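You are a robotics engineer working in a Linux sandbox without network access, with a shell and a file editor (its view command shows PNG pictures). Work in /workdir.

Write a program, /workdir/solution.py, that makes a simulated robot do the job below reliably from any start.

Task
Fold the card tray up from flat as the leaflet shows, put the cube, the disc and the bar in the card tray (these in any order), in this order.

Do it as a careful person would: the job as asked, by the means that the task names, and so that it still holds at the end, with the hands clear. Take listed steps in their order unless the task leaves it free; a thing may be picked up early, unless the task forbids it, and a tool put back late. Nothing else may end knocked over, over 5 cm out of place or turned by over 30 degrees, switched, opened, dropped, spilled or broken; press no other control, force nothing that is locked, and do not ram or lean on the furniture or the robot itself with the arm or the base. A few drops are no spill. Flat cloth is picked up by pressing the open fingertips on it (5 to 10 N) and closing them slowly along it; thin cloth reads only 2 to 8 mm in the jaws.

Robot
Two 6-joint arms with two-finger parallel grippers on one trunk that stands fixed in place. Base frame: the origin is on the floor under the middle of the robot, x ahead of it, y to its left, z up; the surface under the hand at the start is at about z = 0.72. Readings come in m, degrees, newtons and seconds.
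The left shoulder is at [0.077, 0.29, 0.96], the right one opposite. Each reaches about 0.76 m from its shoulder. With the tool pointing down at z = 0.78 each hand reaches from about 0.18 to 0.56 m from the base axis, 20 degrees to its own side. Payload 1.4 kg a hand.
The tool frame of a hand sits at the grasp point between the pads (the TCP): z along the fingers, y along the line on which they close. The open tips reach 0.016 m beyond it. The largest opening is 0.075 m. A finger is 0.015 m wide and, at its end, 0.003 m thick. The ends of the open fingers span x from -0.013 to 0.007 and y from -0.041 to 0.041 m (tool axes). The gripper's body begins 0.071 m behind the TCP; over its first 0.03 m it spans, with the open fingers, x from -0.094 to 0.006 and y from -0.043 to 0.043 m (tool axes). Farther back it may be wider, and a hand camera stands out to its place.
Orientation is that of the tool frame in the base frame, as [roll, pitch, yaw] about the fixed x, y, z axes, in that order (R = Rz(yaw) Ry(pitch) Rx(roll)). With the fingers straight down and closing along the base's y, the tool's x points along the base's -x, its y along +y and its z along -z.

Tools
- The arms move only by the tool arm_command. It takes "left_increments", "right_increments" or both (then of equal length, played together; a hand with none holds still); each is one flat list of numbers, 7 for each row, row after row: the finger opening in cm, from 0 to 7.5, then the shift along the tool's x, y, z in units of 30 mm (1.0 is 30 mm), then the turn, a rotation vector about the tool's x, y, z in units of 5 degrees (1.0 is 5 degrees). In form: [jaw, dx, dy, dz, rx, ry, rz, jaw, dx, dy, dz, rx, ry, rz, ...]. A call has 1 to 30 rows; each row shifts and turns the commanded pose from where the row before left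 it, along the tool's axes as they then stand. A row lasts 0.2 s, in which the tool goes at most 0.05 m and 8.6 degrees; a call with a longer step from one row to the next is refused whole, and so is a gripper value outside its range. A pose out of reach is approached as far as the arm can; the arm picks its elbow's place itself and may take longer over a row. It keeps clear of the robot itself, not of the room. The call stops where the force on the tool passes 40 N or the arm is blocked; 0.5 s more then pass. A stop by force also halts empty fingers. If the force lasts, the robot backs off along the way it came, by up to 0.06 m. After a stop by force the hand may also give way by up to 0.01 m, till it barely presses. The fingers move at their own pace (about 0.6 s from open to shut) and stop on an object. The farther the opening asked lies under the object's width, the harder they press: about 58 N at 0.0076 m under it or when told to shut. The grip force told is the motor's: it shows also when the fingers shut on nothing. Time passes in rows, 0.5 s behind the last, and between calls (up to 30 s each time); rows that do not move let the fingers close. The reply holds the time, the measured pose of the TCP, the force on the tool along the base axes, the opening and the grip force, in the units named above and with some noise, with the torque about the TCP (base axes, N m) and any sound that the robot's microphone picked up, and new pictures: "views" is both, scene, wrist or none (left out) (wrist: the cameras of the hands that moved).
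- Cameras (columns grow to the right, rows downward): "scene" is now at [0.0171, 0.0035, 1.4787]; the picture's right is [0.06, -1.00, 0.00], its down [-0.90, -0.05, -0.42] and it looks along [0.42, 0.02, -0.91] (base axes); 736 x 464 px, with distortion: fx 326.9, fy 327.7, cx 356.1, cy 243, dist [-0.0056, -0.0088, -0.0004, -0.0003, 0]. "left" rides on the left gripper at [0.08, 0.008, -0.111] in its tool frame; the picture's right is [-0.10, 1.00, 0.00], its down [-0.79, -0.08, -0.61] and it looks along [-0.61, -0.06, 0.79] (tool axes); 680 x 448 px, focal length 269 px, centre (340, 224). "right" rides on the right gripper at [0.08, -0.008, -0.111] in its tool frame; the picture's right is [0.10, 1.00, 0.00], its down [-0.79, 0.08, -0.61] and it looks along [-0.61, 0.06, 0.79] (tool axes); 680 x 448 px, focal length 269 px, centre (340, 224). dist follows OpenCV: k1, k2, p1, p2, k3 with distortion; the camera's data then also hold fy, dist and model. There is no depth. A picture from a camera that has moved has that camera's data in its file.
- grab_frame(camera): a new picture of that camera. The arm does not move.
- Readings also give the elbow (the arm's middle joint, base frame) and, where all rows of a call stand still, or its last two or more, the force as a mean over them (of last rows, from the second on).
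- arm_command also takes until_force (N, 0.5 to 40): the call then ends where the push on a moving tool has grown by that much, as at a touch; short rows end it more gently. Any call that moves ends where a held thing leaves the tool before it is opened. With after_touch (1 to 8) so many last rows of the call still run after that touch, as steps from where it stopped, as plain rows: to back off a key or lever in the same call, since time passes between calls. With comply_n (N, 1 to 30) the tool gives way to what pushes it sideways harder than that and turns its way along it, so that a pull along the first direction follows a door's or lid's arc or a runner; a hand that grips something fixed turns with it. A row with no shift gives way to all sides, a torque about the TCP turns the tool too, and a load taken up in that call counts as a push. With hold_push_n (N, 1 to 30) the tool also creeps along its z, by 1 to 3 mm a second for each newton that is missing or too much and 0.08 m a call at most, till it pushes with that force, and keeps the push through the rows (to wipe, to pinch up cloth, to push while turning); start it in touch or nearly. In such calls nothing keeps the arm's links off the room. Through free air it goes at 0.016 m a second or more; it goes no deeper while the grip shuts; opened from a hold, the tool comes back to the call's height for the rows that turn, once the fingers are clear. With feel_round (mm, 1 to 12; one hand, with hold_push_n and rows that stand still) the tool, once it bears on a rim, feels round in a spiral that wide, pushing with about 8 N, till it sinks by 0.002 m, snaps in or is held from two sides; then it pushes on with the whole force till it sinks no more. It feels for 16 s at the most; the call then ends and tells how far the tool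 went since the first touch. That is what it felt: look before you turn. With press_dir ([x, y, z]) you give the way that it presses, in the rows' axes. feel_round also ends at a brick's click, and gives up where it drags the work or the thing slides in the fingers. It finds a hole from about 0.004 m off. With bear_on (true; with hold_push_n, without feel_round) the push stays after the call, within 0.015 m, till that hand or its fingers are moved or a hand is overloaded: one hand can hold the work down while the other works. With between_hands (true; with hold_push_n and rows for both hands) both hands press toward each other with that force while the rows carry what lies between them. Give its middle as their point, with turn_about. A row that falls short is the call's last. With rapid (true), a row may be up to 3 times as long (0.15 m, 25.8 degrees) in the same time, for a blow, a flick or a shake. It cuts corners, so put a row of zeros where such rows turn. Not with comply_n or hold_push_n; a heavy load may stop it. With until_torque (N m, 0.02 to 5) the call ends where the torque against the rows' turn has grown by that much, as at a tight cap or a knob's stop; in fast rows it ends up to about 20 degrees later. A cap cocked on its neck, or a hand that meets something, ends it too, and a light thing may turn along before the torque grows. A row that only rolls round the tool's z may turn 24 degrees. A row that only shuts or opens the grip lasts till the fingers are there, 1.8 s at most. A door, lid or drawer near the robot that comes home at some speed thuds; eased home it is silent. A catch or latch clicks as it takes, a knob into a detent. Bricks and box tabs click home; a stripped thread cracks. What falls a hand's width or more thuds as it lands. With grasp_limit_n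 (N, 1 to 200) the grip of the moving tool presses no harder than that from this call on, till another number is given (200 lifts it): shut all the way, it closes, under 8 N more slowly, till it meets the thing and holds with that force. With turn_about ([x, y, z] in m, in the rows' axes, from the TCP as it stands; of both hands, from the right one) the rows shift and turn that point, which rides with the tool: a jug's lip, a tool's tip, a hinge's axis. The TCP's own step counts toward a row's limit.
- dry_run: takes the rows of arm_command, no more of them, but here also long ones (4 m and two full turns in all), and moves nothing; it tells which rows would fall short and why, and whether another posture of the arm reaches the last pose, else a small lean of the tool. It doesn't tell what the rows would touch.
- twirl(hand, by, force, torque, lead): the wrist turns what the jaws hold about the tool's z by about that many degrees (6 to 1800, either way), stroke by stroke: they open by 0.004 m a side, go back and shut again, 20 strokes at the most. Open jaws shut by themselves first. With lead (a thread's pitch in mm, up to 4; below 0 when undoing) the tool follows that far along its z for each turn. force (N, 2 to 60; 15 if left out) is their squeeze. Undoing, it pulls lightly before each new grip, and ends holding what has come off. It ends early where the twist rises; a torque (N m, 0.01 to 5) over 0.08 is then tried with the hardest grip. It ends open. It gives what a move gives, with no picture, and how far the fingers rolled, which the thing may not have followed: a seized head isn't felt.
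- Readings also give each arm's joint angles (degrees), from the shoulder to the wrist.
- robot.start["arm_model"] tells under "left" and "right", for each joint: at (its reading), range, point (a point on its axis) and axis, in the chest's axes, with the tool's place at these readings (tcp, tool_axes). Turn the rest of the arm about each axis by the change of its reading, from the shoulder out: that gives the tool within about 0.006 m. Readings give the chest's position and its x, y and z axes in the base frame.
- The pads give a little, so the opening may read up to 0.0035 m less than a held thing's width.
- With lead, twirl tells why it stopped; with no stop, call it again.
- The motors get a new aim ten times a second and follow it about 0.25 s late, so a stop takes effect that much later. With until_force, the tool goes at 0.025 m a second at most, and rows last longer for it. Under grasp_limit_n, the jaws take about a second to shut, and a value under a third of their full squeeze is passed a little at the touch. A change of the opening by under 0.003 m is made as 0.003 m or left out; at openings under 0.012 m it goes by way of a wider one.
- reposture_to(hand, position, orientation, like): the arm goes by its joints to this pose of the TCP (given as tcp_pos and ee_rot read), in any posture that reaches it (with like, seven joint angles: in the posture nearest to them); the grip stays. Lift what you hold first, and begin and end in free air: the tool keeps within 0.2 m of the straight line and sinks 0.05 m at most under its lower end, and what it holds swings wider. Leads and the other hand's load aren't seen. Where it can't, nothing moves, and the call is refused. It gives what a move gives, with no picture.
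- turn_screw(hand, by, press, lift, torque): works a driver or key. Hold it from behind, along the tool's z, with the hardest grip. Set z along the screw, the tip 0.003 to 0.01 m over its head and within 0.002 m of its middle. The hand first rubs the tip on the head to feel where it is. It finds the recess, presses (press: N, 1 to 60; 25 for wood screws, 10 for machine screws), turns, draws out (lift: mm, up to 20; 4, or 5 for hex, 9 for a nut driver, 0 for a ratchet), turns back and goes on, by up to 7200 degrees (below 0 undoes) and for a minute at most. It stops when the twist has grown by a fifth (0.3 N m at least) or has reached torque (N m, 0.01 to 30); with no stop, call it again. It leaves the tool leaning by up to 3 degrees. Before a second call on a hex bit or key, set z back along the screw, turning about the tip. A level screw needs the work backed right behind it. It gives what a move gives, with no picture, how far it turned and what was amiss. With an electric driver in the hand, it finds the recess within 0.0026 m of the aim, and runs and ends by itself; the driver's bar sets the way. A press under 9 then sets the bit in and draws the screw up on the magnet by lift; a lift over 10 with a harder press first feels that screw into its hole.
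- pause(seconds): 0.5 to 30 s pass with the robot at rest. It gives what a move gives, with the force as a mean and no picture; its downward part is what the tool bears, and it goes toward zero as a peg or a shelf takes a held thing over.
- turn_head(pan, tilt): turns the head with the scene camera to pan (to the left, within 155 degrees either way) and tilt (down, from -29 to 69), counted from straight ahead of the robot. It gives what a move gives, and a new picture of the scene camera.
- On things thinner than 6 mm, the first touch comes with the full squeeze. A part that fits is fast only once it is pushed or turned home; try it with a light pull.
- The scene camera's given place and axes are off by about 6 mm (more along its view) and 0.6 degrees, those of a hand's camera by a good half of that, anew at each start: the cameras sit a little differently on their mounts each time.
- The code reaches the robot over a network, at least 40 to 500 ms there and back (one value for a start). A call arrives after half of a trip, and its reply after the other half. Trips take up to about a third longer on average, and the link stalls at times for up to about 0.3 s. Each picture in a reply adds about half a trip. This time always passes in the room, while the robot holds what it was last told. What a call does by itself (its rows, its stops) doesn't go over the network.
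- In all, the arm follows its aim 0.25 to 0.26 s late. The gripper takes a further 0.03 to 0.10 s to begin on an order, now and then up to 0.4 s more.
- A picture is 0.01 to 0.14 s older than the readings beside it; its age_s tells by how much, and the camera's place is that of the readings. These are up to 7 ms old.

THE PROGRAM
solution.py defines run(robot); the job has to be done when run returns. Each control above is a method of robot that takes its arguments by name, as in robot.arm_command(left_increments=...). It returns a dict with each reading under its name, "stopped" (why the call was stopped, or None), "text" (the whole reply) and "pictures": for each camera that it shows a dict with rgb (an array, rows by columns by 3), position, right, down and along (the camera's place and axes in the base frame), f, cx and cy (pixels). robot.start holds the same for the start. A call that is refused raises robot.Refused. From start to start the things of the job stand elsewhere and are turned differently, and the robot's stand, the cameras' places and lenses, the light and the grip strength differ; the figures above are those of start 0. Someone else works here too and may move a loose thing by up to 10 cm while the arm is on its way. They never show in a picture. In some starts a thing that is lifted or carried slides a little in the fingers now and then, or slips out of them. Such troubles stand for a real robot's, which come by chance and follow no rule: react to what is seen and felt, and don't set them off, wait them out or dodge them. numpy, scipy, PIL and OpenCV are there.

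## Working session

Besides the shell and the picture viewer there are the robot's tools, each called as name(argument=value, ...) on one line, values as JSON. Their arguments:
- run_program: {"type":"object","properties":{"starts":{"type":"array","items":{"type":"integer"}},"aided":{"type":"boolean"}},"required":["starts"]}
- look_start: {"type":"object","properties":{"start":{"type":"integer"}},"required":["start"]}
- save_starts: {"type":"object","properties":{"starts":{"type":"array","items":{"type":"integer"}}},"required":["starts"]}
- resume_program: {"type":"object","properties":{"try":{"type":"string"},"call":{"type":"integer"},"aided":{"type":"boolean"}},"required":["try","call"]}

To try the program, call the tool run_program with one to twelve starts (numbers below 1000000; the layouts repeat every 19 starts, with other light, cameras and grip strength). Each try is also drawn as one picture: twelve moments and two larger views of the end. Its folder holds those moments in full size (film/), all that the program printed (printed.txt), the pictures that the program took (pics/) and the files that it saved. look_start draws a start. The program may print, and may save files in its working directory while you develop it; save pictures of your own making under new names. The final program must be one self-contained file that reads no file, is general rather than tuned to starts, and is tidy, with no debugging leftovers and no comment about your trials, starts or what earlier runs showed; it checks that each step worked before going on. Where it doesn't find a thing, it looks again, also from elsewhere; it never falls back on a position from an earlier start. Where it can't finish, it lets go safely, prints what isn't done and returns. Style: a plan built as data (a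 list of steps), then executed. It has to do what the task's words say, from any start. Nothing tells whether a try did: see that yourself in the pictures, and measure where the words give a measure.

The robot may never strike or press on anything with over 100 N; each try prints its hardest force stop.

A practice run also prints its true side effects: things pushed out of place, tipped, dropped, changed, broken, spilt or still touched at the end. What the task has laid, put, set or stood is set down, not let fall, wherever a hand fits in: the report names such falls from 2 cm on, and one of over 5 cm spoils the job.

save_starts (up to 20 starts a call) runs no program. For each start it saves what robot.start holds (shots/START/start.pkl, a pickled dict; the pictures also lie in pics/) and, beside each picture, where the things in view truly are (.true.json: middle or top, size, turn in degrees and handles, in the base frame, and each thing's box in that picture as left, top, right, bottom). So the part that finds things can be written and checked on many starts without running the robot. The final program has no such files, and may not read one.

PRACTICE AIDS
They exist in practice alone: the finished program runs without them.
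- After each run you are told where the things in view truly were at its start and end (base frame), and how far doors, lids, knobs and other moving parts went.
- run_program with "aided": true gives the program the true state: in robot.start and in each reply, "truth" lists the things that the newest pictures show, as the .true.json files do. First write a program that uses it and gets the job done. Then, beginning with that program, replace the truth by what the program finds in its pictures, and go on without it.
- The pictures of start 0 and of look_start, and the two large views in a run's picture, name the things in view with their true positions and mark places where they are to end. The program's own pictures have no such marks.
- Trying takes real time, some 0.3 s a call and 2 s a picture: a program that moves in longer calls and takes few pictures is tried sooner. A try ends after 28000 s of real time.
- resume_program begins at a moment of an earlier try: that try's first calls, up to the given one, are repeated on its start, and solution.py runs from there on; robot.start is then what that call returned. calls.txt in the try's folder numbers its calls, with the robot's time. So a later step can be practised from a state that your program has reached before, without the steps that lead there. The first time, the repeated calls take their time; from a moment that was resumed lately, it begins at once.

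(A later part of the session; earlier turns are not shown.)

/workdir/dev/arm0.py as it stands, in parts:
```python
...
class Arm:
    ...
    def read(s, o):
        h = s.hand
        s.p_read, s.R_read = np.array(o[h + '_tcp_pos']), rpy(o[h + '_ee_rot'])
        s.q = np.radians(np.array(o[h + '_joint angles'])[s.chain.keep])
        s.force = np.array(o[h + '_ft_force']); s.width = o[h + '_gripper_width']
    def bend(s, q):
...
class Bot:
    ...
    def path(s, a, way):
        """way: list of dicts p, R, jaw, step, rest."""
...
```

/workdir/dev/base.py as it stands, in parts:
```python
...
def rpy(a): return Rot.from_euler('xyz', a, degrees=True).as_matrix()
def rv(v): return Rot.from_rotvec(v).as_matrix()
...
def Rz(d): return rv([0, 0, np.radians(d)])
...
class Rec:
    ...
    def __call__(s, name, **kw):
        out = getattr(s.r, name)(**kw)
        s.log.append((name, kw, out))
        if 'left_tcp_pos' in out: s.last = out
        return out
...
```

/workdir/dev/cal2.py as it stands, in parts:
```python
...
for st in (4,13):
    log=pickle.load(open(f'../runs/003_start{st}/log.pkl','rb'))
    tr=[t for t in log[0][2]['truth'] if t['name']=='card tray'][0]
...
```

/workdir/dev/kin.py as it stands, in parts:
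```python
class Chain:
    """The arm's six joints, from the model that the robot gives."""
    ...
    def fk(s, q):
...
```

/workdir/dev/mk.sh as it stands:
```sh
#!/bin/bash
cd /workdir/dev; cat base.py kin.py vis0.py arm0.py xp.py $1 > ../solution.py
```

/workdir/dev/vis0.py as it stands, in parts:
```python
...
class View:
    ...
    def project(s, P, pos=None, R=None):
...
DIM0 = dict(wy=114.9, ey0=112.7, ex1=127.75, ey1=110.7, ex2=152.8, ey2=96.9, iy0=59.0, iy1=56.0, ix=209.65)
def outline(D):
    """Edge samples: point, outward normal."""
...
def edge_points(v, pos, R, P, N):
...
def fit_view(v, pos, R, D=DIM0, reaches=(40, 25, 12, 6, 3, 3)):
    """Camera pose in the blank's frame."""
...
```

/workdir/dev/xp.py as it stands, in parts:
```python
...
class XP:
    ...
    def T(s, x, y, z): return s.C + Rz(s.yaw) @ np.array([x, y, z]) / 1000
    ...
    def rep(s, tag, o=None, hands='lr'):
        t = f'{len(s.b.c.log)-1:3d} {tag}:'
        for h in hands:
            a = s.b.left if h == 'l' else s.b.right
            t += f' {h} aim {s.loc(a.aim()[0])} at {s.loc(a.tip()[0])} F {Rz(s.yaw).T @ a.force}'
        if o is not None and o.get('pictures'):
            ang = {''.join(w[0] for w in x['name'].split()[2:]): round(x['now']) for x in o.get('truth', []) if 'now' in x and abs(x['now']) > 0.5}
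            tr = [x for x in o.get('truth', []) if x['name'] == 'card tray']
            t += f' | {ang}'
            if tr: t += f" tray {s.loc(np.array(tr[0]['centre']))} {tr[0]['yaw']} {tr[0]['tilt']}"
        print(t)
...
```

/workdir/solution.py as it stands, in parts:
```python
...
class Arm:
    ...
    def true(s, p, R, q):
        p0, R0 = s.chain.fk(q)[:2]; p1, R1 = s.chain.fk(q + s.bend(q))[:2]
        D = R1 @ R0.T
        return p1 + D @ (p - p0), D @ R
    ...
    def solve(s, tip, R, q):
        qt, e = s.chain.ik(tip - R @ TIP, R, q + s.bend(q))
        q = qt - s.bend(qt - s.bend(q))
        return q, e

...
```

```bash
cd /workdir/dev; python3 - <<'EOF'
import pickle
log=pickle.load(open('../runs/008_start4/log.pkl','rb'))
for i in (14,15): print([l for l in log[i][2]['text'].split('\n') if not l.startswith(('left_','right_','chest','head','time'))], log[i][2]['stopped'], [k for k in log[i][2] if not k.startswith(('left_','right_'))])
EOF
cat > cal3.py <<'EOF'
exec(open('base.py').read()+open('kin.py').read()+open('vis0.py').read())
np.set_printoptions(linewidth=220,suppress=True,precision=2)
import os
def grav(ch,q):
    p,R,pts,axs=ch.fk(q)
    coms=[(pts[1]+pts[2])/2,(pts[2]+pts[3])/2,(pts[3]+pts[5])/2,pts[5]+R@[0,0,0.03]]; ms=[1.5,1.0,0.8,0.7]; first=[1,2,3,5]
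    return np.array([sum(axs[j]@np.cross(c-pts[j],[0,0,-9.81*m]) for c,m,f in zip(coms,ms,first) if f>=j) for j in range(6)])
P0,N=outline(DIM0)
if not os.path.exists('cal3.pkl'):
  data={}
  for st in (4,13):
    log=pickle.load(open(f'../runs/003_start{st}/log.pkl','rb'))
    tr=[t for t in log[0][2]['truth'] if t['name']=='card tray'][0]
    C=np.array([*tr['centre'][:2],0.72]); Rt=Rz(tr['yaw'])
    for h in('left','right'):
        ch=Chain(log[0][2],h); L=[]; qprev=None
        for i,(nm,kw,o) in enumerate(log):
            if h+'_tcp_pos' not in o: continue
            q=np.radians(np.array(o[h+'_joint angles'])[ch.keep])
            p=o.get('pictures',{}).get(h)
            if i and p is not None:
                v=View(p); f=fit_view(v,Rt.T@(v.pos-C),Rt.T@v.R)
                if f is not None and (np.abs(f[5])<1).sum()>max(40,0.85*f[2].sum()):
                    pos,R,ok,hit,n,r=f; P,_,_=edge_points(v,pos,R,P0,N); g=np.abs(r)<1
                    v.rgb=v.hue=v.warm=None
                    L.append(dict(q=q,dq=q-qprev,v=v,P=P[ok][g],hit=hit[ok][g],n=n[ok][g],F=np.array(o[h+'_ft_force']),M=np.array(o[h+'_wrist_torque'])))
            qprev=q
        data[st,h]=(ch,L,C,tr['yaw'])
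  pickle.dump(data,open('cal3.pkl','wb'))
data=pickle.load(open('cal3.pkl','rb'))
groups=dict(off=(6,2.5),cp=(3,4),cr=(3,.4),tray=(3,.4),g=(6,1.5),b=(6,.5),base=(3,5),brot=(2,1),ln=(3,3),f=(1,2),k=(1,5),cc=(2,5),s1=(6,1),s2=(6,1),sg=(6,1))
for key,(ch,L,C,yaw) in data.items():
  for l in L: l['G']=grav(ch,l['q']); l['fk']=ch.fk(l['q'])
  for mode in ('','g','g b','g b base brot','g b ln','g b f k cc','g b s1','g b f k cc s1'):
    use=['off','cp','cr','tray']+mode.split()
    def un(x):
        d={k:np.zeros(v[0]) for k,v in groups.items()}; i=0
        for k in use: d[k]=x[i:i+groups[k][0]]*groups[k][1]; i+=groups[k][0]
        return d
    def res(x):
        d=un(x); out=[]; Rt=Rz(yaw+d['tray'][2]); Cc=C+[d['tray'][0]/1000,d['tray'][1]/1000,0]
        for l in L:
            dq=d['off']+d['g']*l['G']+d['b']*np.sign(l['dq'])+d['s1']*(l['q']-L[0]['q'])
            p0,R0,pts,axs=l['fk']; p1,R1,_,_=ch.fk(l['q']+np.radians(dq)); v=l['v']
            D=R1@R0.T; cp=p1+D@(v.pos-p0); cR=D@v.R
            cp=cp+cR@d['cp']/1000; cR=cR@rv(np.radians(d['cr']))
            for j,(a,b) in enumerate(((1,2),(2,3),(3,5))): u=pts[b]-pts[a]; cp=cp+u/np.linalg.norm(u)*d['ln'][j]/1000
            B=rv(np.radians(np.r_[d['brot'],0])); cp=B@(cp-pts[0])+pts[0]+d['base']/1000; cR=B@cR
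            uv=(v.project(l['P']@Rt.T+Cc,cp,cR)-v.c)/v.f
            uv=uv*(1+d['f']/100+d['k']/100*(uv**2).sum(1)[:,None])*v.f+v.c+d['cc']
            out.append(((uv-l['hit'])*l['n']).sum(1)/2)
        return np.r_[np.concatenate(out),x]
    n=sum(groups[k][0] for k in use); s=least_squares(res,np.zeros(n)); d=un(s.x)
    print(key,'rms %.3f'%(s.fun[:-n].std()*2),' '.join(f'{k}{d[k]}' for k in use if k not in('cr','tray')))
EOF
time python3 cal3.py
```

```text
["left joints allow a turn about the tool's z of: [30.0, 0.0]"] None ['stopped', 'text', 'time_s', "left joints allow a turn about the tool's z of", 'chest position', 'chest axes', 'head pan, tilt', 'truth', 'pictures']
["left hand out of reach, approached as far as the arm can: row 5 (row 5: the arm would meet the robot's body; short by 0.003 m and 6.0 degrees)", "left joints allow a turn about the tool's z of: [0.0, -10.0]"] None ['stopped', 'text', 'time_s', 'left hand out of reach, approached as far as the arm can', "left joints allow a turn about the tool's z of", 'chest position', 'chest axes', 'head pan, tilt', 'truth', 'pictures']
(4, 'left') rms 1.031 off[ 0.83  1.43 -0.4  -2.77 -0.19 -3.29] cp[  0.06   4.01 -12.64]
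(4, 'left') rms 0.995 off[ 0.78 -0.08  0.22 -2.87 -0.21 -3.28] cp[-0.01  2.03 -9.52] g[0.   0.05 0.06 0.09 2.01 0.  ]
(4, 'left') rms 0.855 off[ 0.83  0.19 -0.11 -2.98 -0.15 -3.25] cp[  0.61   3.24 -11.34] g[-0.    0.06  0.1  -0.2   1.2   0.  ] b[-0.05 -0.07  0.02  0.04 -0.07 -0.06]
(4, 'left') rms 0.475 off[ 0.51  1.76  0.04 -3.05 -0.46 -2.53] cp[ 3.16  2.69 -8.64] g[ 0.    0.01 -0.1   0.01  0.96 -0.  ] b[-0.06 -0.08 -0.02  0.01 -0.1  -0.08] base[-9.85  0.28  0.21] brot[ 0.23 -1.55]
(4, 'left') rms 0.844 off[ 0.81 -0.62  0.32 -3.02 -0.17 -3.26] cp[  0.68   3.9  -11.06] g[0.   0.09 0.05 0.15 1.48 0.  ] b[-0.05 -0.06  0.02  0.05 -0.07 -0.07] ln[-1.85  0.09  1.75]
(4, 'left') rms 0.831 off[ 0.85  0.21 -0.21 -2.98 -0.13 -3.21] cp[  1.06   3.09 -11.82] g[ 0.    0.06  0.11 -0.17  1.23 -0.  ] b[-0.05 -0.07  0.01  0.04 -0.07 -0.07] f[0.46] k[0.04] cc[ 0.68 -1.78]
(4, 'left') rms 0.813 off[ 0.97 -1.47  0.5  -2.7  -0.18 -3.42] cp[ 0.59  1.08 -8.17] g[ 0.    0.14  0.04 -0.41  1.22  0.  ] b[-0.07 -0.07  0.01  0.02 -0.08 -0.08] s1[ 0.58 -0.49 -0.29 -0.68 -0.1   0.09]
(4, 'left') rms 0.792 off[ 1.   -1.38  0.63 -2.78 -0.16 -3.37] cp[ 0.98  0.52 -6.35] g[ 0.    0.12  0.05 -0.59  1.31 -0.  ] b[-0.06 -0.07  0.01  0.02 -0.07 -0.06] f[-0.27] k[-0.18] cc[ 0.35 -3.12] s1[ 0.61 -0.66 -0.57 -1.03 -0.21  0.03]
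(4, 'right') rms 0.851 off[ 1.21 -0.13  1.04 -2.38  2.13 -2.44] cp[-1.16  3.79 -6.29]
(4, 'right') rms 0.757 off[ 1.25 -1.22  0.45 -1.73  2.11 -2.39] cp[-1.33  1.65 -3.76] g[ 0.    0.08  0.1   0.71  0.9  -0.  ]
(4, 'right') rms 0.572 off[ 1.18 -1.17  0.04 -1.79  2.05 -2.38] cp[-1.17  1.89 -4.34] g[ 0.    0.09  0.17  0.53  0.13 -0.  ] b[-0.07 -0.03  0.02 -0.05 -0.07 -0.04]
(4, 'right') rms 0.443 off[ 0.72  0.93 -0.82 -1.67  1.94 -2.39] cp[-1.53  1.16 -3.25] g[ 0.    0.02  0.15  0.6   0.76 -0.  ] b[-0.06 -0.05  0.   -0.08 -0.09 -0.06] base[-5.29  2.    1.58] brot[-0.03 -0.92]
(4, 'right') rms 0.553 off[ 1.17 -1.11  0.08 -1.54  2.06 -2.34] cp[-1.16  3.36 -6.28] g[ 0.    0.09  0.1   0.75 -0.12  0.  ] b[-0.06 -0.03  0.02 -0.06 -0.07 -0.03] ln[ 0.56 -1.1   4.36]
(4, 'right') rms 0.561 off[ 1.17 -1.22  0.06 -1.81  2.05 -2.4 ] cp[-0.94  1.39 -3.39] g[-0.    0.09  0.17  0.54  0.27  0.  ] b[-0.06 -0.03  0.02 -0.06 -0.07 -0.04] f[-0.04] k[-0.28] cc[ 0.15 -0.88]
(4, 'right') rms 0.564 off[ 1.18 -1.73  0.35 -1.63  2.06 -2.43] cp[-1.13  1.96 -4.66] g[ 0.    0.15  0.08  0.77 -0.31 -0.  ] b[-0.07 -0.03  0.02 -0.06 -0.08 -0.05] s1[ 0.1  -0.31  0.14  0.38 -0.11  0.05]
(4, 'right') rms 0.551 off[ 1.17 -1.97  0.28 -1.52  2.06 -2.44] cp[-0.8   1.21 -3.91] g[-0.    0.17  0.08  0.81 -0.25  0.  ] b[-0.07 -0.03  0.01 -0.06 -0.07 -0.05] f[0.16] k[-0.33] cc[ 0.25 -0.3 ] s1[ 0.14 -0.31  0.23  0.43 -0.14  0.05]
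(13, 'left') rms 0.928 off[-0.66  0.21  0.7  -1.04 -1.04  0.99] cp[-1.81 -1.61 -7.1 ]
(13, 'left') rms 0.860 off[-0.73 -1.47  2.46 -0.86 -1.09  0.99] cp[-1.85 -4.16 -3.19] g[-0.    0.06 -0.22  0.36  2.4  -0.  ]
(13, 'left') rms 0.647 off[-0.75 -1.1   1.83 -0.95 -1.12  0.99] cp[-2.07 -3.58 -4.68] g[-0.    0.06 -0.12  0.07  2.03 -0.  ] b[-0.1  -0.06 -0.01 -0.01 -0.07 -0.05]
(13, 'left') rms 0.465 off[-0.23 -1.16  0.8  -0.76 -1.18  1.47] cp[-0.65 -0.75 -6.53] g[-0.    0.04 -0.05 -0.06 -0.15 -0.  ] b[-0.1  -0.06 -0.01 -0.03 -0.08 -0.06] base[-0.96  4.48 -4.97] brot[ 0.69 -0.26]
(13, 'left') rms 0.627 off[-0.75 -1.92  2.14 -1.   -1.14  1.01] cp[-2.   -1.36 -6.44] g[-0.    0.09 -0.14  0.5   1.76  0.  ] b[-0.09 -0.06 -0.   -0.01 -0.07 -0.07] ln[-1.6  -0.31  5.05]
(13, 'left') rms 0.629 off[-0.75 -1.21  1.7  -0.88 -1.14  1.01] cp[-1.86 -3.76 -6.01] g[ 0.    0.06 -0.1   0.18  2.04  0.  ] b[-0.1  -0.06 -0.01 -0.02 -0.08 -0.05] f[0.39] k[0.52] cc[ 0.28 -0.23]
(13, 'left') rms 0.570 off[-0.57 -2.04  3.41 -1.22 -1.14  0.94] cp[-2.05 -4.52 -2.85] g[ 0.    0.09 -0.32  0.91  0.83  0.  ] b[-0.12 -0.04 -0.01 -0.03 -0.09 -0.05] s1[ 0.77 -0.2  -0.14  0.39 -0.31  0.01]
(13, 'left') rms 0.557 off[-0.57 -1.86  3.61 -1.34 -1.17  0.97] cp[-1.97 -4.33 -2.79] g[ 0.    0.07 -0.33  0.88  0.83 -0.  ] b[-0.12 -0.04 -0.01 -0.03 -0.09 -0.05] f[-0.04] k[0.14] cc[ 0.4  -1.96] s1[ 0.74 -0.33 -0.34  0.24 -0.35  0.06]
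(13, 'right') rms 0.998 off[-0.68 -0.32  1.77 -2.45 -1.86 -0.47] cp[-3.08  4.19 -3.35]
(13, 'right') rms 0.946 off[-0.64 -0.99  1.02 -1.73 -1.83 -0.45] cp[-3.3   2.21 -1.38] g[ 0.    0.06  0.07  0.67  0.76 -0.  ]
(13, 'right') rms 0.735 off[-0.62 -1.03  0.18 -1.29 -1.82 -0.45] cp[-2.83  1.29 -0.39] g[ 0.    0.08  0.13  0.71  0.85 -0.  ] b[-0.08 -0.02  0.01 -0.03 -0.05 -0.05]
(13, 'right') rms 0.553 off[-0.85  0.69 -0.95 -1.38 -1.94 -0.52] cp[-2.51  0.73  1.01] g[ 0.   -0.01  0.16  0.63  0.39  0.  ] b[-0.12 -0.04 -0.01 -0.06 -0.1  -0.05] base[-7.52 -0.68  3.26] brot[-0.46 -0.42]
(13, 'right') rms 0.720 off[-0.6  -0.25  0.03 -1.03 -1.82 -0.46] cp[-2.83  1.88 -1.38] g[-0.    0.03  0.03  0.81  0.81  0.  ] b[-0.08 -0.02  0.   -0.04 -0.05 -0.04] ln[ 0.66 -2.23  2.8 ]
(13, 'right') rms 0.704 off[-0.64 -1.32  0.17 -1.17 -1.86 -0.44] cp[-2.89  0.54 -1.54] g[ 0.    0.09  0.14  0.82  1.24 -0.  ] b[-0.09 -0.02  0.01 -0.04 -0.05 -0.06] f[0.7] k[0.47] cc[ 0.18 -1.04]
(13, 'right') rms 0.672 off[-0.61 -2.22  0.96 -1.33 -1.91 -0.65] cp[-2.46  0.13  1.73] g[ 0.    0.11  0.11  1.19 -0.44  0.  ] b[-0.12 -0.02  0.01 -0.04 -0.09 -0.07] s1[ 0.83  0.41  0.29  0.46 -0.59 -0.17]
(13, 'right') rms 0.635 off[-0.66 -2.57  1.06 -1.17 -1.98 -0.63] cp[-2.35 -0.43 -0.05] g[-0.    0.13  0.08  1.44 -0.29  0.  ] b[-0.12 -0.02 -0.   -0.05 -0.08 -0.07] f[1.07] k[0.25] cc[0.16 0.4 ] s1[ 0.76  0.7   0.66  0.88 -0.67 -0.19]
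real	0m21.921s
user	0m38.634s
sys	0m0.304s
```

```bash
cd /workdir/dev; python3 - <<'EOF'
exec(open('base.py').read()+open('kin.py').read()+open('vis0.py').read())
out=[]
for st,h in ((7,'right'),(0,'right'),(13,'left')):
    if st==7: o=pickle.load(open('../runs/002_start7/log.pkl','rb'))[9][2]
    else: o=pickle.load(open(f'../shots/{st}/start.pkl','rb'))
    v=View(o['pictures'][h]); p,R=np.array(o[h+'_tcp_pos']),rpy(o[h+'_ee_rot'])
    print(np.round(R.T@(v.pos-p),4),np.round(R.T@v.R,4).tolist())
    S=6; x0,y0=225,165
    im=cv2.resize((255*(v.rgb[y0:y0+70,x0:x0+230]/255)**0.6).astype(np.uint8),None,fx=S,fy=S,interpolation=cv2.INTER_CUBIC)
    for s in(1,-1):
        for P in ([0,s*.0375,.016],[0,s*.041,.016],[0,s*.0375,0],[.007,s*.0375,0],[-.013,s*.0375,0]):
            u=(v.project(p+R@np.array(P))-[x0,y0]+.5)*S; cv2.circle(im,tuple(u.astype(int)),2,(255,0,0),-1)
    out.append(im)
cv2.imwrite('../tmp/a.png',np.vstack(out)[...,::-1])
EOF
```

```text
[ 0.0802 -0.0075 -0.1093] [[0.0995, -0.7864, -0.6096], [0.995, 0.0786, 0.061], [-0.0001, -0.6126, 0.7904]]
[ 0.0808 -0.0075 -0.1105] [[0.0977, -0.7864, -0.6099], [0.9952, 0.077, 0.0601], [-0.0003, -0.6129, 0.7902]]
[ 0.0801  0.0065 -0.1105] [[-0.0974, -0.7881, -0.6078], [0.9952, -0.0772, -0.0594], [-0.0002, -0.6107, 0.7918]]
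```

View /workdir/tmp/a.png

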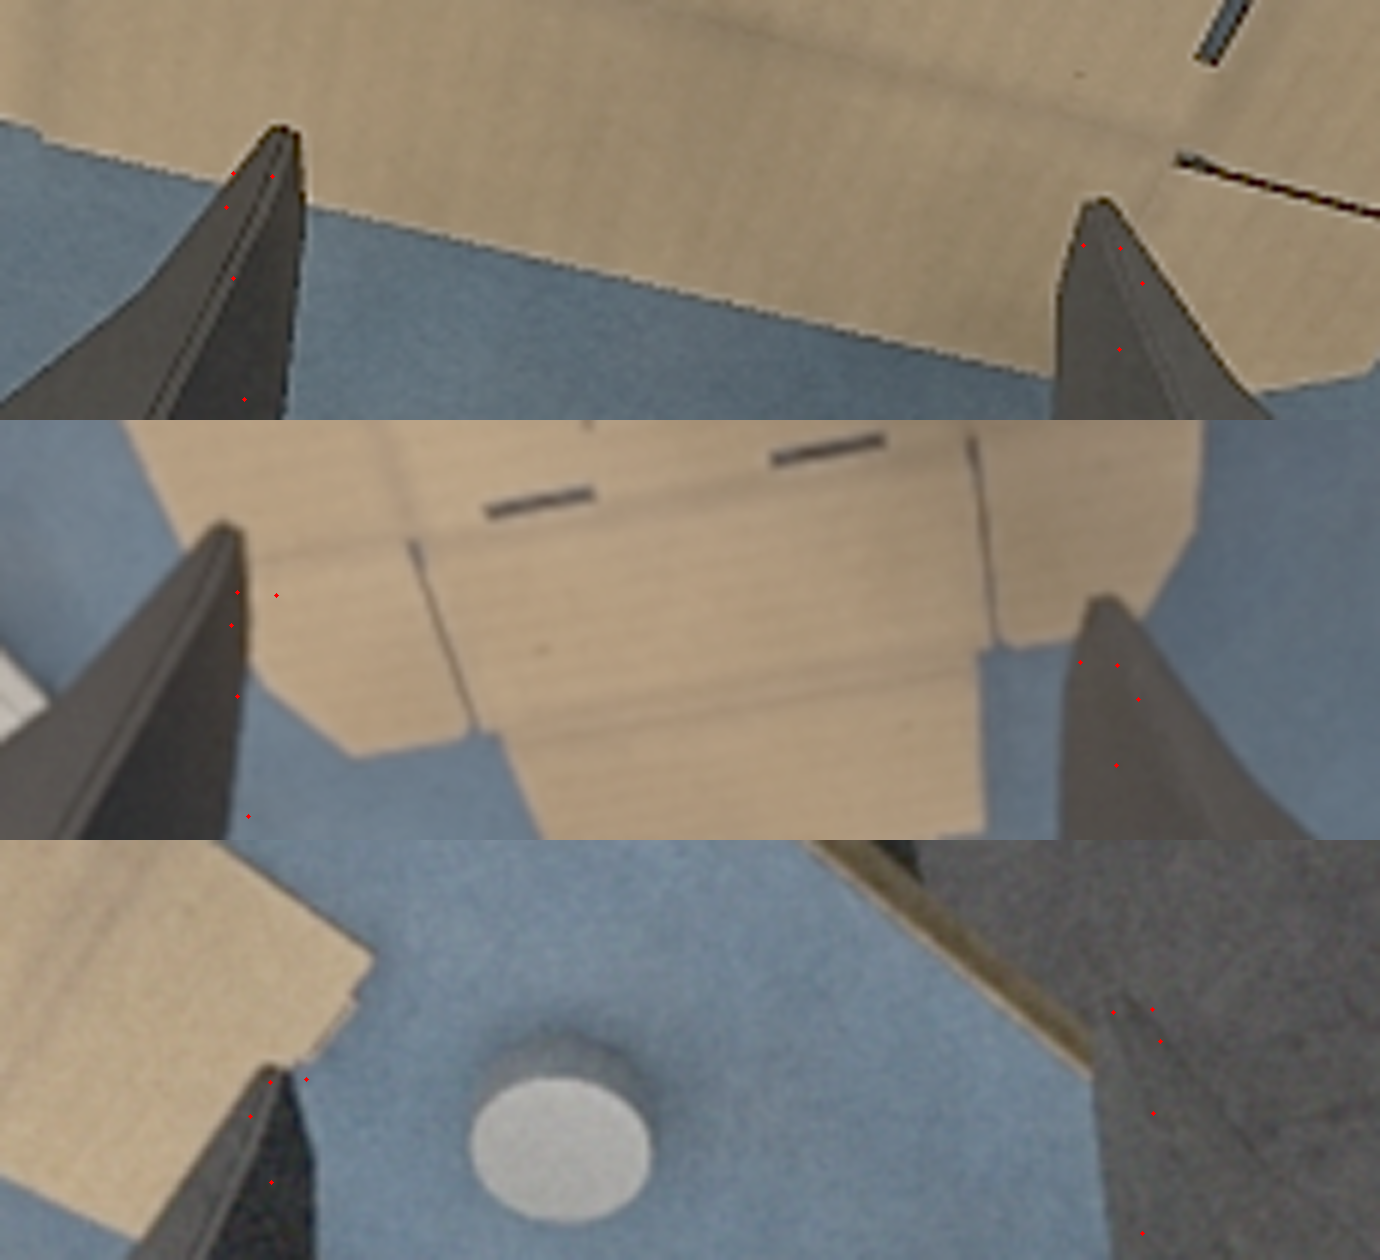

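```bash
cd /workdir/dev
cat > s_base.py <<'EOF'
import pickle
import cv2
import numpy as np
from scipy.ndimage import map_coordinates
from scipy.optimize import least_squares
from scipy.spatial.transform import Rotation

HANDS = ('left', 'right')
TABLE = 0.72                                # height of the table top
DOWN = np.diag([-1.0, 1.0, -1.0])           # tool axes with the fingers straight down
UP = np.array([0.0, 0.0, 1.0])


class Trouble(Exception):
    """A step could not be done."""


def rot(v):
    return cv2.Rodrigues(np.asarray(v, float))[0]


def rotvec(R):
    return Rotation.from_matrix(R).as_rotvec()


def rx(deg):
    return rot([np.radians(deg), 0, 0])


def ry(deg):
    return rot([0, np.radians(deg), 0])


def rz(deg):
    return rot([0, 0, np.radians(deg)])


def unit(v):
    v = np.asarray(v, float)
    return v / (np.linalg.norm(v, axis=-1, keepdims=True) + 1e-12)


def wrap(deg, period=360):
    return (deg + period / 2) % period - period / 2


def tool(yaw, tilt=0, roll=0):
    """Tool axes: heading of the hand, lean of the fingers toward it, and lean to its left."""
    return rz(yaw) @ ry(-tilt) @ rx(roll) @ DOWN


class Chain:
    """The six joints of an arm, from the model that the robot gives."""
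    USED = [0, 1, 3, 4, 5, 6]

    def __init__(self, start, hand):
        model = start['arm_model'][hand]
        chest = UP * round(start['chest position'][2], 3)
        self.at = np.radians(model['at'])[self.USED]
        self.range = np.radians(model['range'])[self.USED]
        self.point = np.array(model['point'])[self.USED] + chest
        self.axis = unit(np.array(model['axis'])[self.USED])
        self.tcp = np.array(model['tcp']) + chest
        self.axes = Rotation.from_matrix(np.array(model['tool_axes']).T).as_matrix()

    def forward(self, q):
        """TCP, tool axes, and a point and the axis of each joint."""
        R, t = np.eye(3), np.zeros(3)
        points, axes = np.empty((6, 3)), np.empty((6, 3))
        for i in range(6):
            points[i], axes[i] = R @ self.point[i] + t, R @ self.axis[i]
            R = R @ rot(self.axis[i] * (q[i] - self.at[i]))
            t = points[i] - R @ self.point[i]
        return R @ self.tcp + t, R @ self.axes, points, axes

    def inverse(self, p, R, q, margin=0.0):
        """Joint angles near q for a pose, and by how much they miss it."""
        weight = np.array([1, 1, 1, 0.2, 0.2, 0.2])
        for _ in range(30):
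            p0, R0, points, axes = self.forward(q)
            miss = np.concatenate([p - p0, cv2.Rodrigues(R @ R0.T)[0][:, 0]]) * weight
            if miss @ miss < 4e-10:
                break
            J = np.vstack([np.cross(axes, p0 - points).T, axes.T]) * weight[:, None]
            step = np.linalg.solve(J.T @ J + 2e-5 * np.eye(6), J.T @ miss)
            q = np.clip(q + step * min(1, 0.4 / np.abs(step).max()), self.range[:, 0] + margin, self.range[:, 1] - margin)
        return q, np.linalg.norm(miss)


EOF
cat > s_view.py <<'EOF'
class View:
    """A picture with its camera."""

    def __init__(self, picture):
        self.rgb = picture['rgb']
        self.pos = np.array(picture['position'], float)
        self.R = Rotation.from_matrix(np.array([picture[k] for k in ('right', 'down', 'along')]).T).as_matrix()
        self.f = np.array([picture['f'], picture.get('fy', picture['f'])])
        self.c = np.array([picture['cx'], picture['cy']]) - 0.5
        self.dist = picture.get('dist')
        smooth = cv2.GaussianBlur(self.rgb.astype(np.float32), (0, 0), 0.7)
        self.light = smooth.mean(2)
        self.warm = smooth[..., 0] - smooth[..., 2]
        self.hue = self.warm / (smooth[..., 0] + smooth[..., 2] + 8)     # card above 0, table below

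    def project(self, points, pos=None, R=None):
        d = (points - (self.pos if pos is None else pos)) @ (self.R if R is None else R)
        z = np.maximum(d[..., 2], 1e-3)
        x, y = d[..., 0] / z, d[..., 1] / z
        if self.dist is not None:
            k1, k2, p1, p2, k3 = self.dist
            r = np.minimum(x * x + y * y, 3.0)
            g = 1 + r * (k1 + r * (k2 + r * k3))
            x, y = x * g + 2 * p1 * x * y + p2 * (r + 2 * x * x), y * g + p1 * (r + 2 * y * y) + 2 * p2 * x * y
        return np.stack([x, y], -1) * self.f + self.c

    @staticmethod
    def at(image, uv):
        return map_coordinates(image, [uv[..., 1], uv[..., 0]], order=1, cval=np.nan)


class Frame:
    """A place and a heading on the table; its own coordinates are in mm."""

    def __init__(self, x, y, yaw):
        self.origin, self.yaw, self.R = np.array([x, y, TABLE]), yaw, rz(yaw)

    def world(self, points):
        return np.asarray(points, float) @ self.R.T / 1000 + self.origin

    def local(self, points):
        return (points - self.origin) @ self.R * 1000

    def moved(self, dx, dy, dyaw):
        return Frame(self.origin[0] + dx, self.origin[1] + dy, self.yaw + dyaw)


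CARD = 3.0
# A quarter of the flat blank's outline, from the middle of a long wall to the middle of an end.
BLANK = np.array([(0, 114.9), (92, 114.9), (98, 112.7), (127.8, 110.7), (152.8, 96.9), (152.8, 70),
                  (156, 59), (209.7, 56), (209.7, 46), (209.7, 18), (209.7, 0)])
QUARTERS = ((1, 1), (-1, 1), (-1, -1), (1, -1))


def blank_edges():
    """Points along the flat blank's outline, with their outward normals."""
    points, normals = [], []
    for a, b, count in zip(BLANK, BLANK[1:], (12, 0, 5, 4, 5, 0, 8, 2, 0, 4)):
        t = unit(b - a)
        for k in (np.arange(count) + 0.7) / (count + 0.4):
            for sx, sy in QUARTERS:
                points.append([*(a + k * (b - a)) * (sx, sy), 0])
                normals.append([-t[1] * sx, t[0] * sy, 0])
    return np.array(points), np.array(normals)


def blank_mask(xy, grow=0):
    x, y = np.abs(xy[..., 0]) - grow, np.abs(xy[..., 1]) - grow
    return (x < 209.7) & (y < np.interp(x, BLANK[:8, 0] + np.arange(8) * 1e-3, BLANK[:8, 1]))


def locate_blank(view, near=None, span=0.14):
    """The flat blank's frame, by matching its shape against the colours on the table, and how well it fits."""
    cell = 0.004
    mid, half = ((0.42, -0.13), 0.52) if near is None else (near.origin[:2], 0.25 + span)
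    steps = np.arange(-half, half, cell)
    x, y = np.meshgrid(steps + mid[0], steps + mid[1], indexing='ij')
    hue = np.nan_to_num(view.at(view.hue, view.project(np.stack([x, y, x * 0 + TABLE], -1))))
    score = (hue > 0.17).astype(np.float32) - (hue < -0.1)
    grid = np.stack(np.meshgrid(*[np.arange(-60, 61) * cell * 1000] * 2, indexing='ij'), -1)
    best = (-np.inf, None)
    for yaw in np.arange(-225, -45, 2.0):
        local = grid @ rz(yaw)[:2, :2]
        inside = blank_mask(local)
        match = cv2.matchTemplate(score, 2 * inside.astype(np.float32) - blank_mask(local, 20), cv2.TM_CCORR)
        i, j = np.unravel_index(match.argmax(), match.shape)
        if match[i, j] / inside.sum() > best[0]:
            best = (match[i, j] / inside.sum(), Frame(x[i + 60, 0], y[0, j + 60], yaw))
    return best[1], best[0]


def card_edges(view, uv, normal, reach):
    """Looks along each normal for the step from card to table."""
    s = np.arange(-reach - 4, reach + 4.1, 0.5)
    line = uv[:, None] + s[None, :, None] * normal[:, None]
    warm, hue = view.at(view.warm, line), view.at(view.hue, line)
    inner, outer, s = hue[:, :-16], hue[:, 16:], s[8:-8]
    step = np.nan_to_num(warm[:, 6:-10] - warm[:, 10:-6])
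    score = step * ((inner > 0.1) & (outer < -0.04) & (inner - outer > 0.3)) * (1 - 0.5 * (s / (reach + 1)) ** 2)
    i, k = np.arange(len(uv)), np.clip(score.argmax(1), 1, len(s) - 2)
    a, b, c = step[i, k - 1], step[i, k], step[i, k + 1]
    shift = s[k] + 0.5 * np.clip(0.5 * (a - c) / np.minimum(a - 2 * b + c, -1e-6), -1, 1)
    return uv + shift[:, None] * normal, score[i, k] > 6


def trace_blank(view, frame, reaches=(16, 8, 4, 3, 3)):
    """The blank's outline in a picture: points of the blank, where each lies, and the outline's normal there."""
    points, normals = blank_edges()
    x = np.zeros(6)
    out = normals @ frame.R.T
    points[:, 2] = np.where(((view.pos - frame.world(points)) * out).sum(1) > 0, 0, CARD)
    P = frame.world(points)

    def seen(x, P):
        return view.project(P, view.pos + x[:3], rot(x[3:]) @ view.R)

    for reach in reaches:
        uv = seen(x, P)
        normal = unit(seen(x, P + 0.002 * np.cross(out, UP)) - uv)[:, ::-1] * (1, -1)
        normal *= np.sign(((seen(x, P + 0.002 * out) - uv) * normal).sum(1))[:, None]
        hit, found = card_edges(view, uv, normal, reach)
        if found.sum() < 20:
            return None

        def misses(x):
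            return np.concatenate([((seen(x, P) - hit) * normal).sum(1)[found], x[:3] / 0.03, x[3:] / 0.15])

        x = least_squares(misses, x, loss='cauchy', f_scale=max(0.5, reach / 5), x_scale=[1e-3] * 3 + [5e-3] * 3).x
    good = found & (np.abs(((seen(x, P) - hit) * normal).sum(1)) < 1)
    if good.sum() < max(30, 0.75 * found.sum()):
        return None
    return points[good], hit[good], normal[good]


def fingertip(light, guess):
    """Where the dark point of a finger lies in a picture, within some pixels of a guess."""
    zoom, half = 4, 26
    u0, v0 = np.round(guess).astype(int) - half
    patch = cv2.resize(light[v0:v0 + 2 * half, u0:u0 + 2 * half], None, fx=zoom, fy=zoom, interpolation=cv2.INTER_CUBIC)
    dark, bright = np.percentile(patch, 4), np.percentile(patch, 60)
    for _ in range(2):
        labels, boxes = cv2.connectedComponentsWithStats((patch < (dark + bright) / 2).astype(np.uint8))[1:3]
        rising = [k for k in range(1, len(boxes)) if boxes[k, 1] + boxes[k, 3] == len(patch) and boxes[k, 1] > 0]
        if not rising or bright < 1.25 * dark:
            return None
        finger = labels == max(rising, key=lambda k: boxes[k, 4])
        top = finger.any(1).argmax()
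        rows = slice(top + 4 * zoom, top + 10 * zoom)
        if not 3 * zoom < finger[rows].sum(1).mean() < 16 * zoom:
            return None
        grown, shrunk = (f(finger.astype(np.uint8), np.ones((5 * zoom, 5 * zoom))) > 0 for f in (cv2.dilate, cv2.erode))
        dark = np.median(patch[:top + 20 * zoom][shrunk[:top + 20 * zoom]]) if shrunk[:top + 20 * zoom].any() else dark
        bright = np.median(patch[~grown])
    u = np.nonzero(finger[top + 2 * zoom:top + 6 * zoom])[1].mean()
    return np.array([u0 + (u + 0.5) / zoom - 0.5, v0 + top / zoom - 0.5])


EOF
cat > t_tips.py <<'EOF'
exec(open('s_base.py').read()+open('s_view.py').read())
import json,time
np.set_printoptions(precision=1,suppress=True)
acc=[]
for st in range(19):
    o=pickle.load(open(f'../shots/{st}/start.pkl','rb'))
    tr=[t for t in json.load(open(f'../shots/{st}/pics/000_scene.true.json'))['things'] if t['name']=='card tray'][0]
    t=time.time(); f,s=locate_blank(View(o['pictures']['scene'])); msg=f"{st} {(f.origin-tr['centre'])[:2]*1000} {f.yaw-tr['yaw']} fit {s:.2f} {time.time()-t:.1f}s"
    for h in HANDS:
        v=View(o['pictures'][h]); p=np.array(o[h+'_tcp_pos']); R=Rotation.from_euler('xyz',o[h+'_ee_rot'],degrees=True).as_matrix()
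        g=[v.project(p+R@[.005,s*.039,.016]) for s in(1,-1)]; u=[fingertip(v.light,x) for x in g]
        if any(x is None for x in u): msg+=' --'; continue
        rays=[R.T@v.R@np.r_[(x-v.c)/v.f,1] for x in u]
        k=np.linalg.lstsq(np.array([rays[0],-rays[1]]).T,[0,.078,0],rcond=None)[0]
        m=(R.T@(v.pos-p)+(k[0]*rays[0]+k[1]*rays[1])/2)*1000; acc.append(m); msg+=f' {h} {m}'
    print(msg)
print(np.median(acc,0),np.std(acc,0))
EOF
python3 t_tips.py
```

```text
0 [ 2. -5.] 0.0 fit 0.86 0.1s left [ 2.2  0.5 14.1] --
1 [  8. -12.] 1.0 fit 1.00 0.1s -- right [ 1.9 -1.1 20.6]
2 [-9.  5.] 0.0 fit 1.04 0.1s -- --
3 [-7. 11.] 0.0 fit 1.20 0.1s -- right [ 6.   2.6 15.9]
4 [-1. -8.] -1.0 fit 1.05 0.1s left [-4.9 -8.6 41.9] right [ 7.9  0.2 16.2]
5 [ 7. -2.] -1.0 fit 1.07 0.1s left [ 7.7  0.1 13.6] --
6 [12.  2.] 0.0 fit 0.89 0.1s -- right [ 5.   3.7 16.1]
7 [-5. -7.] 1.0 fit 1.12 0.1s left [ 9.4  0.4 13.2] right [ 1.7  1.2 22. ]
8 [0. 4.] -1.0 fit 1.03 0.1s -- right [ 4.  -0.6 17.9]
9 [14. -1.] 0.0 fit 0.46 0.1s -- right [ 6.2  1.8 17.8]
10 [8. 8.] -1.0 fit 1.12 0.1s -- right [ 6.8 -2.2 15.5]
11 [-4.  7.] 0.0 fit 0.88 0.1s -- right [ 3.  -3.1 12.4]
12 [13. -3.] -1.0 fit 1.00 0.1s -- right [ 4.6  0.9 20.5]
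13 [6. 4.] 0.0 fit 1.18 0.1s -- right [ 7.7  2.9 14.3]
14 [-4.  8.] 1.0 fit 0.97 0.1s left [15.7 -1.7 10.3] right [ 6.3  1.2 16.9]
15 [-2. -7.] 0.0 fit 1.14 0.1s -- right [18.9 -1.3  5.7]
16 [0. 4.] -1.0 fit 0.70 0.1s left [ 7.7  0.8 18.5] right [ 5.6  1.6 16.8]
17 [-10.  -3.] 0.0 fit 0.96 0.1s -- --
18 [-11.   5.] -1.0 fit 1.14 0.1s -- right [ 5.1  0.4 18.3]
[ 6.   0.4 16.2] [4.7 2.5 6.6]
```

```bash
cd /workdir/dev; cat > s_arm.py <<'EOF'
TIP = np.array([0.003, 0.0, 0.016])         # the end of the shut fingers, in tool axes
APEX = np.array([0.0055, 0.0013, 0.016])    # the point of a finger as its camera sees it, from the jaw's face
OPEN = 0.075
# What is calibrated for an arm: joint offsets, the shift and tilt of its foot, the sag of four joints,
# and the shift and turn of its camera; each with its usual value and spread.
USUAL = np.concatenate([np.zeros(11), np.radians([0.04, 0.08, 0.5, 0.5]), np.zeros(6)])
SPREAD = np.concatenate([np.radians([1.5] * 3 + [2.5] * 3), [0.005] * 3, np.radians([0.8] * 2),
                         np.radians([0.04, 0.08, 0.4, 0.5]), [0.004] * 3, np.radians([0.35] * 3)])


class Arm:
    """Turns an arm's readings into true poses, and true poses into aims."""

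    def __init__(self, start, hand):
        self.hand, self.chain, self.errors = hand, Chain(start, hand), USUAL.copy()
        self.read(start)
        self.jaw = min(self.width, OPEN)
        self.rebase()

    def read(self, reply):
        hand = self.hand
        self.p_read = np.array(reply[hand + '_tcp_pos'])
        self.R_read = Rotation.from_euler('xyz', reply[hand + '_ee_rot'], degrees=True).as_matrix()
        self.q = self.chain.inverse(self.p_read, self.R_read, np.radians(reply[hand + '_joint angles'])[Chain.USED])[0]
        self.force, self.width = np.array(reply[hand + '_ft_force']), reply[hand + '_gripper_width']

    def rebase(self):
        self.q_aim = self.q

    def weight_torques(self, q):
        _, R, points, axes = self.chain.forward(q)
        centres = np.array([points[1] + points[2], points[2] + points[3], points[3] + points[5],
                            2 * points[5] + 0.06 * R[:, 2]]) / 2
        borne = (np.array([1, 2, 3, 5]) >= np.arange(1, 5)[:, None]) * np.array([15, 10, 8, 7])
        levers = borne @ centres - borne.sum(1)[:, None] * points[1:5]
        return axes[1:5, 1] * levers[:, 0] - axes[1:5, 0] * levers[:, 1]

    @staticmethod
    def joint_errors(errors, torques):
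        return errors[:6] + np.concatenate([[0], errors[11:15] * torques, [0]])

    def true(self, q, errors=None, torques=None):
        """The true pose of the TCP at these joint readings."""
        errors = self.errors if errors is None else errors
        p, R = self.chain.forward(q + self.joint_errors(errors, self.weight_torques(q) if torques is None else torques))[:2]
        tilt, foot = rot([*errors[9:11], 0]), self.chain.point[0]
        return tilt @ (p - foot) + foot + errors[6:9], tilt @ R

    def solve(self, p, R, q, margin=0.0):
        """Joint aims near q for a true pose of the TCP, and by how much they miss it."""
        tilt, foot = rot([*self.errors[9:11], 0]), self.chain.point[0]
        bent = self.joint_errors(self.errors, self.weight_torques(q))
        q, miss = self.chain.inverse(tilt.T @ (p - foot - self.errors[6:9]) + foot, tilt.T @ R, q + bent, margin)
        return q - self.joint_errors(self.errors, self.weight_torques(q - bent)), miss

    def at(self, point=TIP):
        p, R = self.true(self.q)
        return p + R @ point

    def aim(self, point=TIP):
        p, R = self.true(self.q_aim)
        return p + R @ point, R

    def shot(self, picture):
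        """The hand camera's view, placed where the camera truly is."""
        view = View(picture)
        p, R = self.chain.forward(self.q)[:2]
        view.q, view.torques, view.width = self.q, self.weight_torques(self.q), self.width
        view.mount = R.T @ (view.pos - p), R.T @ view.R
        view.pos, view.R = self.camera(view, self.errors)
        return view

    @staticmethod
    def mount(view, errors):
        return view.mount[0] + errors[15:18], rot(errors[18:21]) @ view.mount[1]

    def camera(self, view, errors):
        p, R = self.true(view.q, errors, view.torques)
        pos, axes = self.mount(view, errors)
        return p + R @ pos, R @ axes


def finger_points(width):
    return np.array([APEX * (1, side, 1) + (0, side * width / 2, 0) for side in (1, -1)])


def calibrate(arms, traces, tips, frames):
    """Fits the arms' errors and the blank's frames to traces (hand, view, frame number, outline) and fingertips."""
    n = len(USUAL)

    def unpack(x):
        errors = {hand: USUAL + SPREAD * x[i * n:(i + 1) * n] for i, hand in enumerate(HANDS)}
        return errors, [f.moved(*d * (0.01, 0.01, 1.0)) for f, d in zip(frames, x[2 * n:].reshape(-1, 3))]

    def outline_misses(errors, moved):
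        return [((view.project(moved[k].world(points), *arms[hand].camera(view, errors[hand])) - hit) * normal).sum(1)
                for hand, view, k, (points, hit, normal) in traces]

    def misses(x):
        errors, moved = unpack(x)
        fingers = [(view.project(finger_points(view.width), *Arm.mount(view, errors[hand])) - uv).ravel() * 5
                   for hand, view, uv in tips]
        outlines = [m / np.sqrt(1 + m * m / 4) ** 0.5 * 5 / np.sqrt(len(m)) for m in outline_misses(errors, moved)]
        return np.concatenate(outlines + fingers + [x])

    x = np.concatenate([(arms[hand].errors - USUAL) / SPREAD for hand in HANDS] + [np.zeros(3 * len(frames))])
    errors, moved = unpack(least_squares(misses, x, method='lm', max_nfev=12 * len(x), ftol=1e-4).x)
    for hand in HANDS:
        arms[hand].errors = errors[hand]
    return moved, [np.sqrt(np.mean(m * m)) for m in outline_misses(errors, moved)]


class Hands:
    """Moves the arms along ways given in true poses."""

    def __init__(self, robot):
        self.robot = robot
        self.arms = {hand: Arm(robot.start, hand) for hand in HANDS}
        self.reply = robot.start

    def call(self, name, **arguments):
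        self.reply = getattr(self.robot, name)(**arguments)
        if 'left_tcp_pos' in self.reply:
            for arm in self.arms.values():
                arm.read(self.reply)
        return self.reply

    def view(self, camera, fresh=True):
        if fresh:
            self.call('grab_frame', camera=camera)
        picture = self.reply['pictures'][camera]
        return View(picture) if camera == 'scene' else self.arms[camera].shot(picture)

    def rows(self, arm, way):
        """Joint aims and jaw openings, a row each, along legs that name a place p for a point of the tool,
        its axes R, the jaw, the step per row and rows of rest at the end."""
        q, jaw, rows = arm.q_aim, arm.jaw, []
        tcp, R0 = arm.true(q)
        point = TIP
        for leg in way:
            point, jaw = leg.get('point', point), leg.get('jaw', jaw)
            p0 = tcp + R0 @ point
            p1, R1 = leg.get('p', p0), leg.get('R', R0)
            turn = rotvec(R1 @ R0.T)
            count = leg.get('rows') or int(1 + max(np.linalg.norm(p1 - p0) / leg.get('step', 0.025),
                                                   np.degrees(np.linalg.norm(turn)) / 7))
            for k in np.arange(1, count + 1) / count:
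                R = rot(k * turn) @ R0
                tcp = p0 + k * (p1 - p0) - R @ point
                q, miss = arm.solve(tcp, R, q)
                if miss > 0.003:
                    raise Trouble(f'the {arm.hand} hand cannot reach {np.round(tcp, 3)}')
                rows.append((q, jaw))
            rows += [(q, jaw)] * leg.get('rest', 0)
            R0 = R1
        return rows

    def move(self, ways, views=None, **options):
        """Plays the ways of one or both hands together; tells whether they were gone to their ends."""
        return self.play({hand: self.rows(self.arms[hand], way) for hand, way in ways.items()}, views, **options)

    def play(self, paths, views=None, **options):
        length = max(map(len, paths.values()))
        for first in range(0, length, 30):
            arguments = dict(options, **({'views': views} if views and first + 30 >= length else {}))
            for hand, path in paths.items():
                arm, increments = self.arms[hand], []
                p0, R0 = arm.chain.forward(arm.q_aim)[:2]
                for i in range(first, min(first + 30, length)):
                    arm.q_aim, arm.jaw = path[min(i, len(path) - 1)]
                    p, R = arm.chain.forward(arm.q_aim)[:2]
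                    increments += [arm.jaw * 100, *(R0.T @ (p - p0) / 0.03), *(np.degrees(rotvec(R0.T @ R)) / 5)]
                    p0, R0 = p, R
                arguments[hand + '_increments'] = [round(float(x), 6) for x in increments]
            reply = self.call('arm_command', **arguments)
            short = [hand for hand in paths if reply['stopped'] or f'{hand} hand out of reach' in reply['text']]
            for hand in short:
                self.arms[hand].rebase()
            if short:
                return False
        return True


EOF
cat > xp.py <<'EOF'
np.set_printoptions(precision=1, suppress=True, linewidth=200)
class Spy:
    """dev wrapper: logs calls"""
    def __init__(s, robot, start=None, first=0):
        s.r = robot; s.start = dict(robot.start); s.Refused = robot.Refused; s.log = []; s.n = first; s.truth = robot.start.get('truth')
        if start is not None: s.start['arm_model'] = start
        s.log.append(('start', {}, s.start))
    def __getattr__(s, name):
        def f(**kw):
            o = getattr(s.r, name)(**kw); s.n += 1; s.log.append((name, kw, o))
            if o.get('pictures'): s.truth = o.get('truth')
            for line in o['text'].split('\n'):
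                if not line.startswith(('left_', 'right_', 'chest', 'head', 'time', 'left joints', 'right joints', 'truth')) and name != 'dry_run' and line.strip(): print(f'   [{s.n}]', line[:230])
            return o
        return f
    def save(s): pickle.dump(s.log, open('log.pkl', 'wb'))
class XP:
    def __init__(s, robot, state=None):
        if state:
            d = pickle.load(open(state, 'rb')); s.spy = Spy(robot, d['model'], d['n']); s.h = Hands(s.spy); s.f = Frame(*d['frame'])
            for k, a in s.h.arms.items(): a.errors, a.q_aim, a.jaw = d[k]
        else:
            s.spy = Spy(robot); s.h = Hands(s.spy)
    def mark(s, name):
        d = dict(model=s.spy.start['arm_model'], n=s.spy.n, frame=(*s.f.origin[:2], s.f.yaw), **{k: (a.errors, a.q_aim, a.jaw) for k, a in s.h.arms.items()})
        pickle.dump(d, open(name + '.pkl', 'wb')); print('MARK', name, s.spy.n)
    def T(s, x, y, z): return s.f.world([x, y, z])
    def rep(s, tag, hands='l', point=TIP):
        t = f'{s.spy.n:3d} {tag}:'
        for h in hands:
            a = s.h.arms['left' if h == 'l' else 'right']
            t += f' {h} aim {s.f.local(a.aim(point)[0])} at {s.f.local(a.at(point))} F {s.f.R.T @ a.force}'
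        o = s.h.reply
        if o.get('pictures') and 'truth' in o:
            ang = {''.join(w[0] for w in x['name'].split()[2:]): round(x['now']) for x in o['truth'] if 'now' in x and abs(x['now']) > 0.5}
            t += ' | ' + ' '.join(f'{k}={v}' for k, v in sorted(ang.items()))
            for x in o['truth']:
                if x['name'] == 'card tray': t += f" tray {s.f.local(np.array(x['centre']))} {x['yaw']:.0f} {x['tilt']}"
        print(t)
def dev_calib(x):
    h = x.h
    x.f, fit = locate_blank(View(h.reply['pictures']['scene']))
    C = x.f.origin; traces, tips = [], []
    park = {'left': dict(p=np.array([0.27, 0.2, 0.95]), R=tool(-30, 10)), 'right': dict(p=np.array([0.25, -0.36, 0.95]), R=tool(0, 10))}
    h.move({k: [dict(park[k], jaw=OPEN)] for k in HANDS})
    for hand, sg in (('right', 1), ('left', -1)):
        a = h.arms[hand]
        for yaw, tilt, roll, dx, dy, z in ((20, 0, 0, 0, 0, .12), (20, -10, 0, 0, 0, .06), (0, 10, 20, -.03, -.04, .09), (70, 15, -15, -.03, -.05, .08), (110, 0, 0, 0, -.02, .10), (60, -15, 15, 0, .03, .06)):
            R = tool(sg * yaw, tilt, sg * roll); p = C + [dx, sg * dy, z]
            h.move({hand: [dict(p=p, R=R, rest=4)]}, views='wrist')
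            v = h.view(hand, False)
            f, fit = locate_blank(v, x.f, 0.06)
            tr = trace_blank(v, f)
            if tr is not None: traces.append((hand, v, 0, tr))
            uv = [fingertip(v.light, g) for g in v.project(finger_points(v.width), *Arm.mount(v, a.errors))]
            print(hand, f'fit {fit:.2f}', None if tr is None else len(tr[0]), uv)
            if all(u is not None for u in uv): tips.append((hand, v, np.array(uv)))
        h.move({hand: [dict(p=C + [0, 0, .15]), park[hand]]})
    best = []
    for hand in HANDS:
        T = [t for t in tips if t[0] == hand]; best.append((hand, T[0][1], np.median([t[2] for t in T], 0)))
    import time; t = time.time()
    (x.f,), rms = calibrate(h.arms, traces, best, [x.f])
    print('rms', np.round(rms, 2).tolist(), time.time() - t, x.f.origin.round(4).tolist(), x.f.yaw)
    for hand in HANDS: print(hand, (h.arms[hand].errors - USUAL) / SPREAD)
EOF
cat > e7.py <<'EOF'
def run(robot):
    x = XP(robot)
    try:
        dev_calib(x); x.mark('cal')
    finally:
        x.spy.save()
EOF
cat > mk.sh <<'EOF'
#!/bin/bash
cd /workdir/dev; cat s_base.py s_view.py s_arm.py xp.py $@ > ../solution.py
EOF
./mk.sh e7.py
```

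```text
(no output)
```

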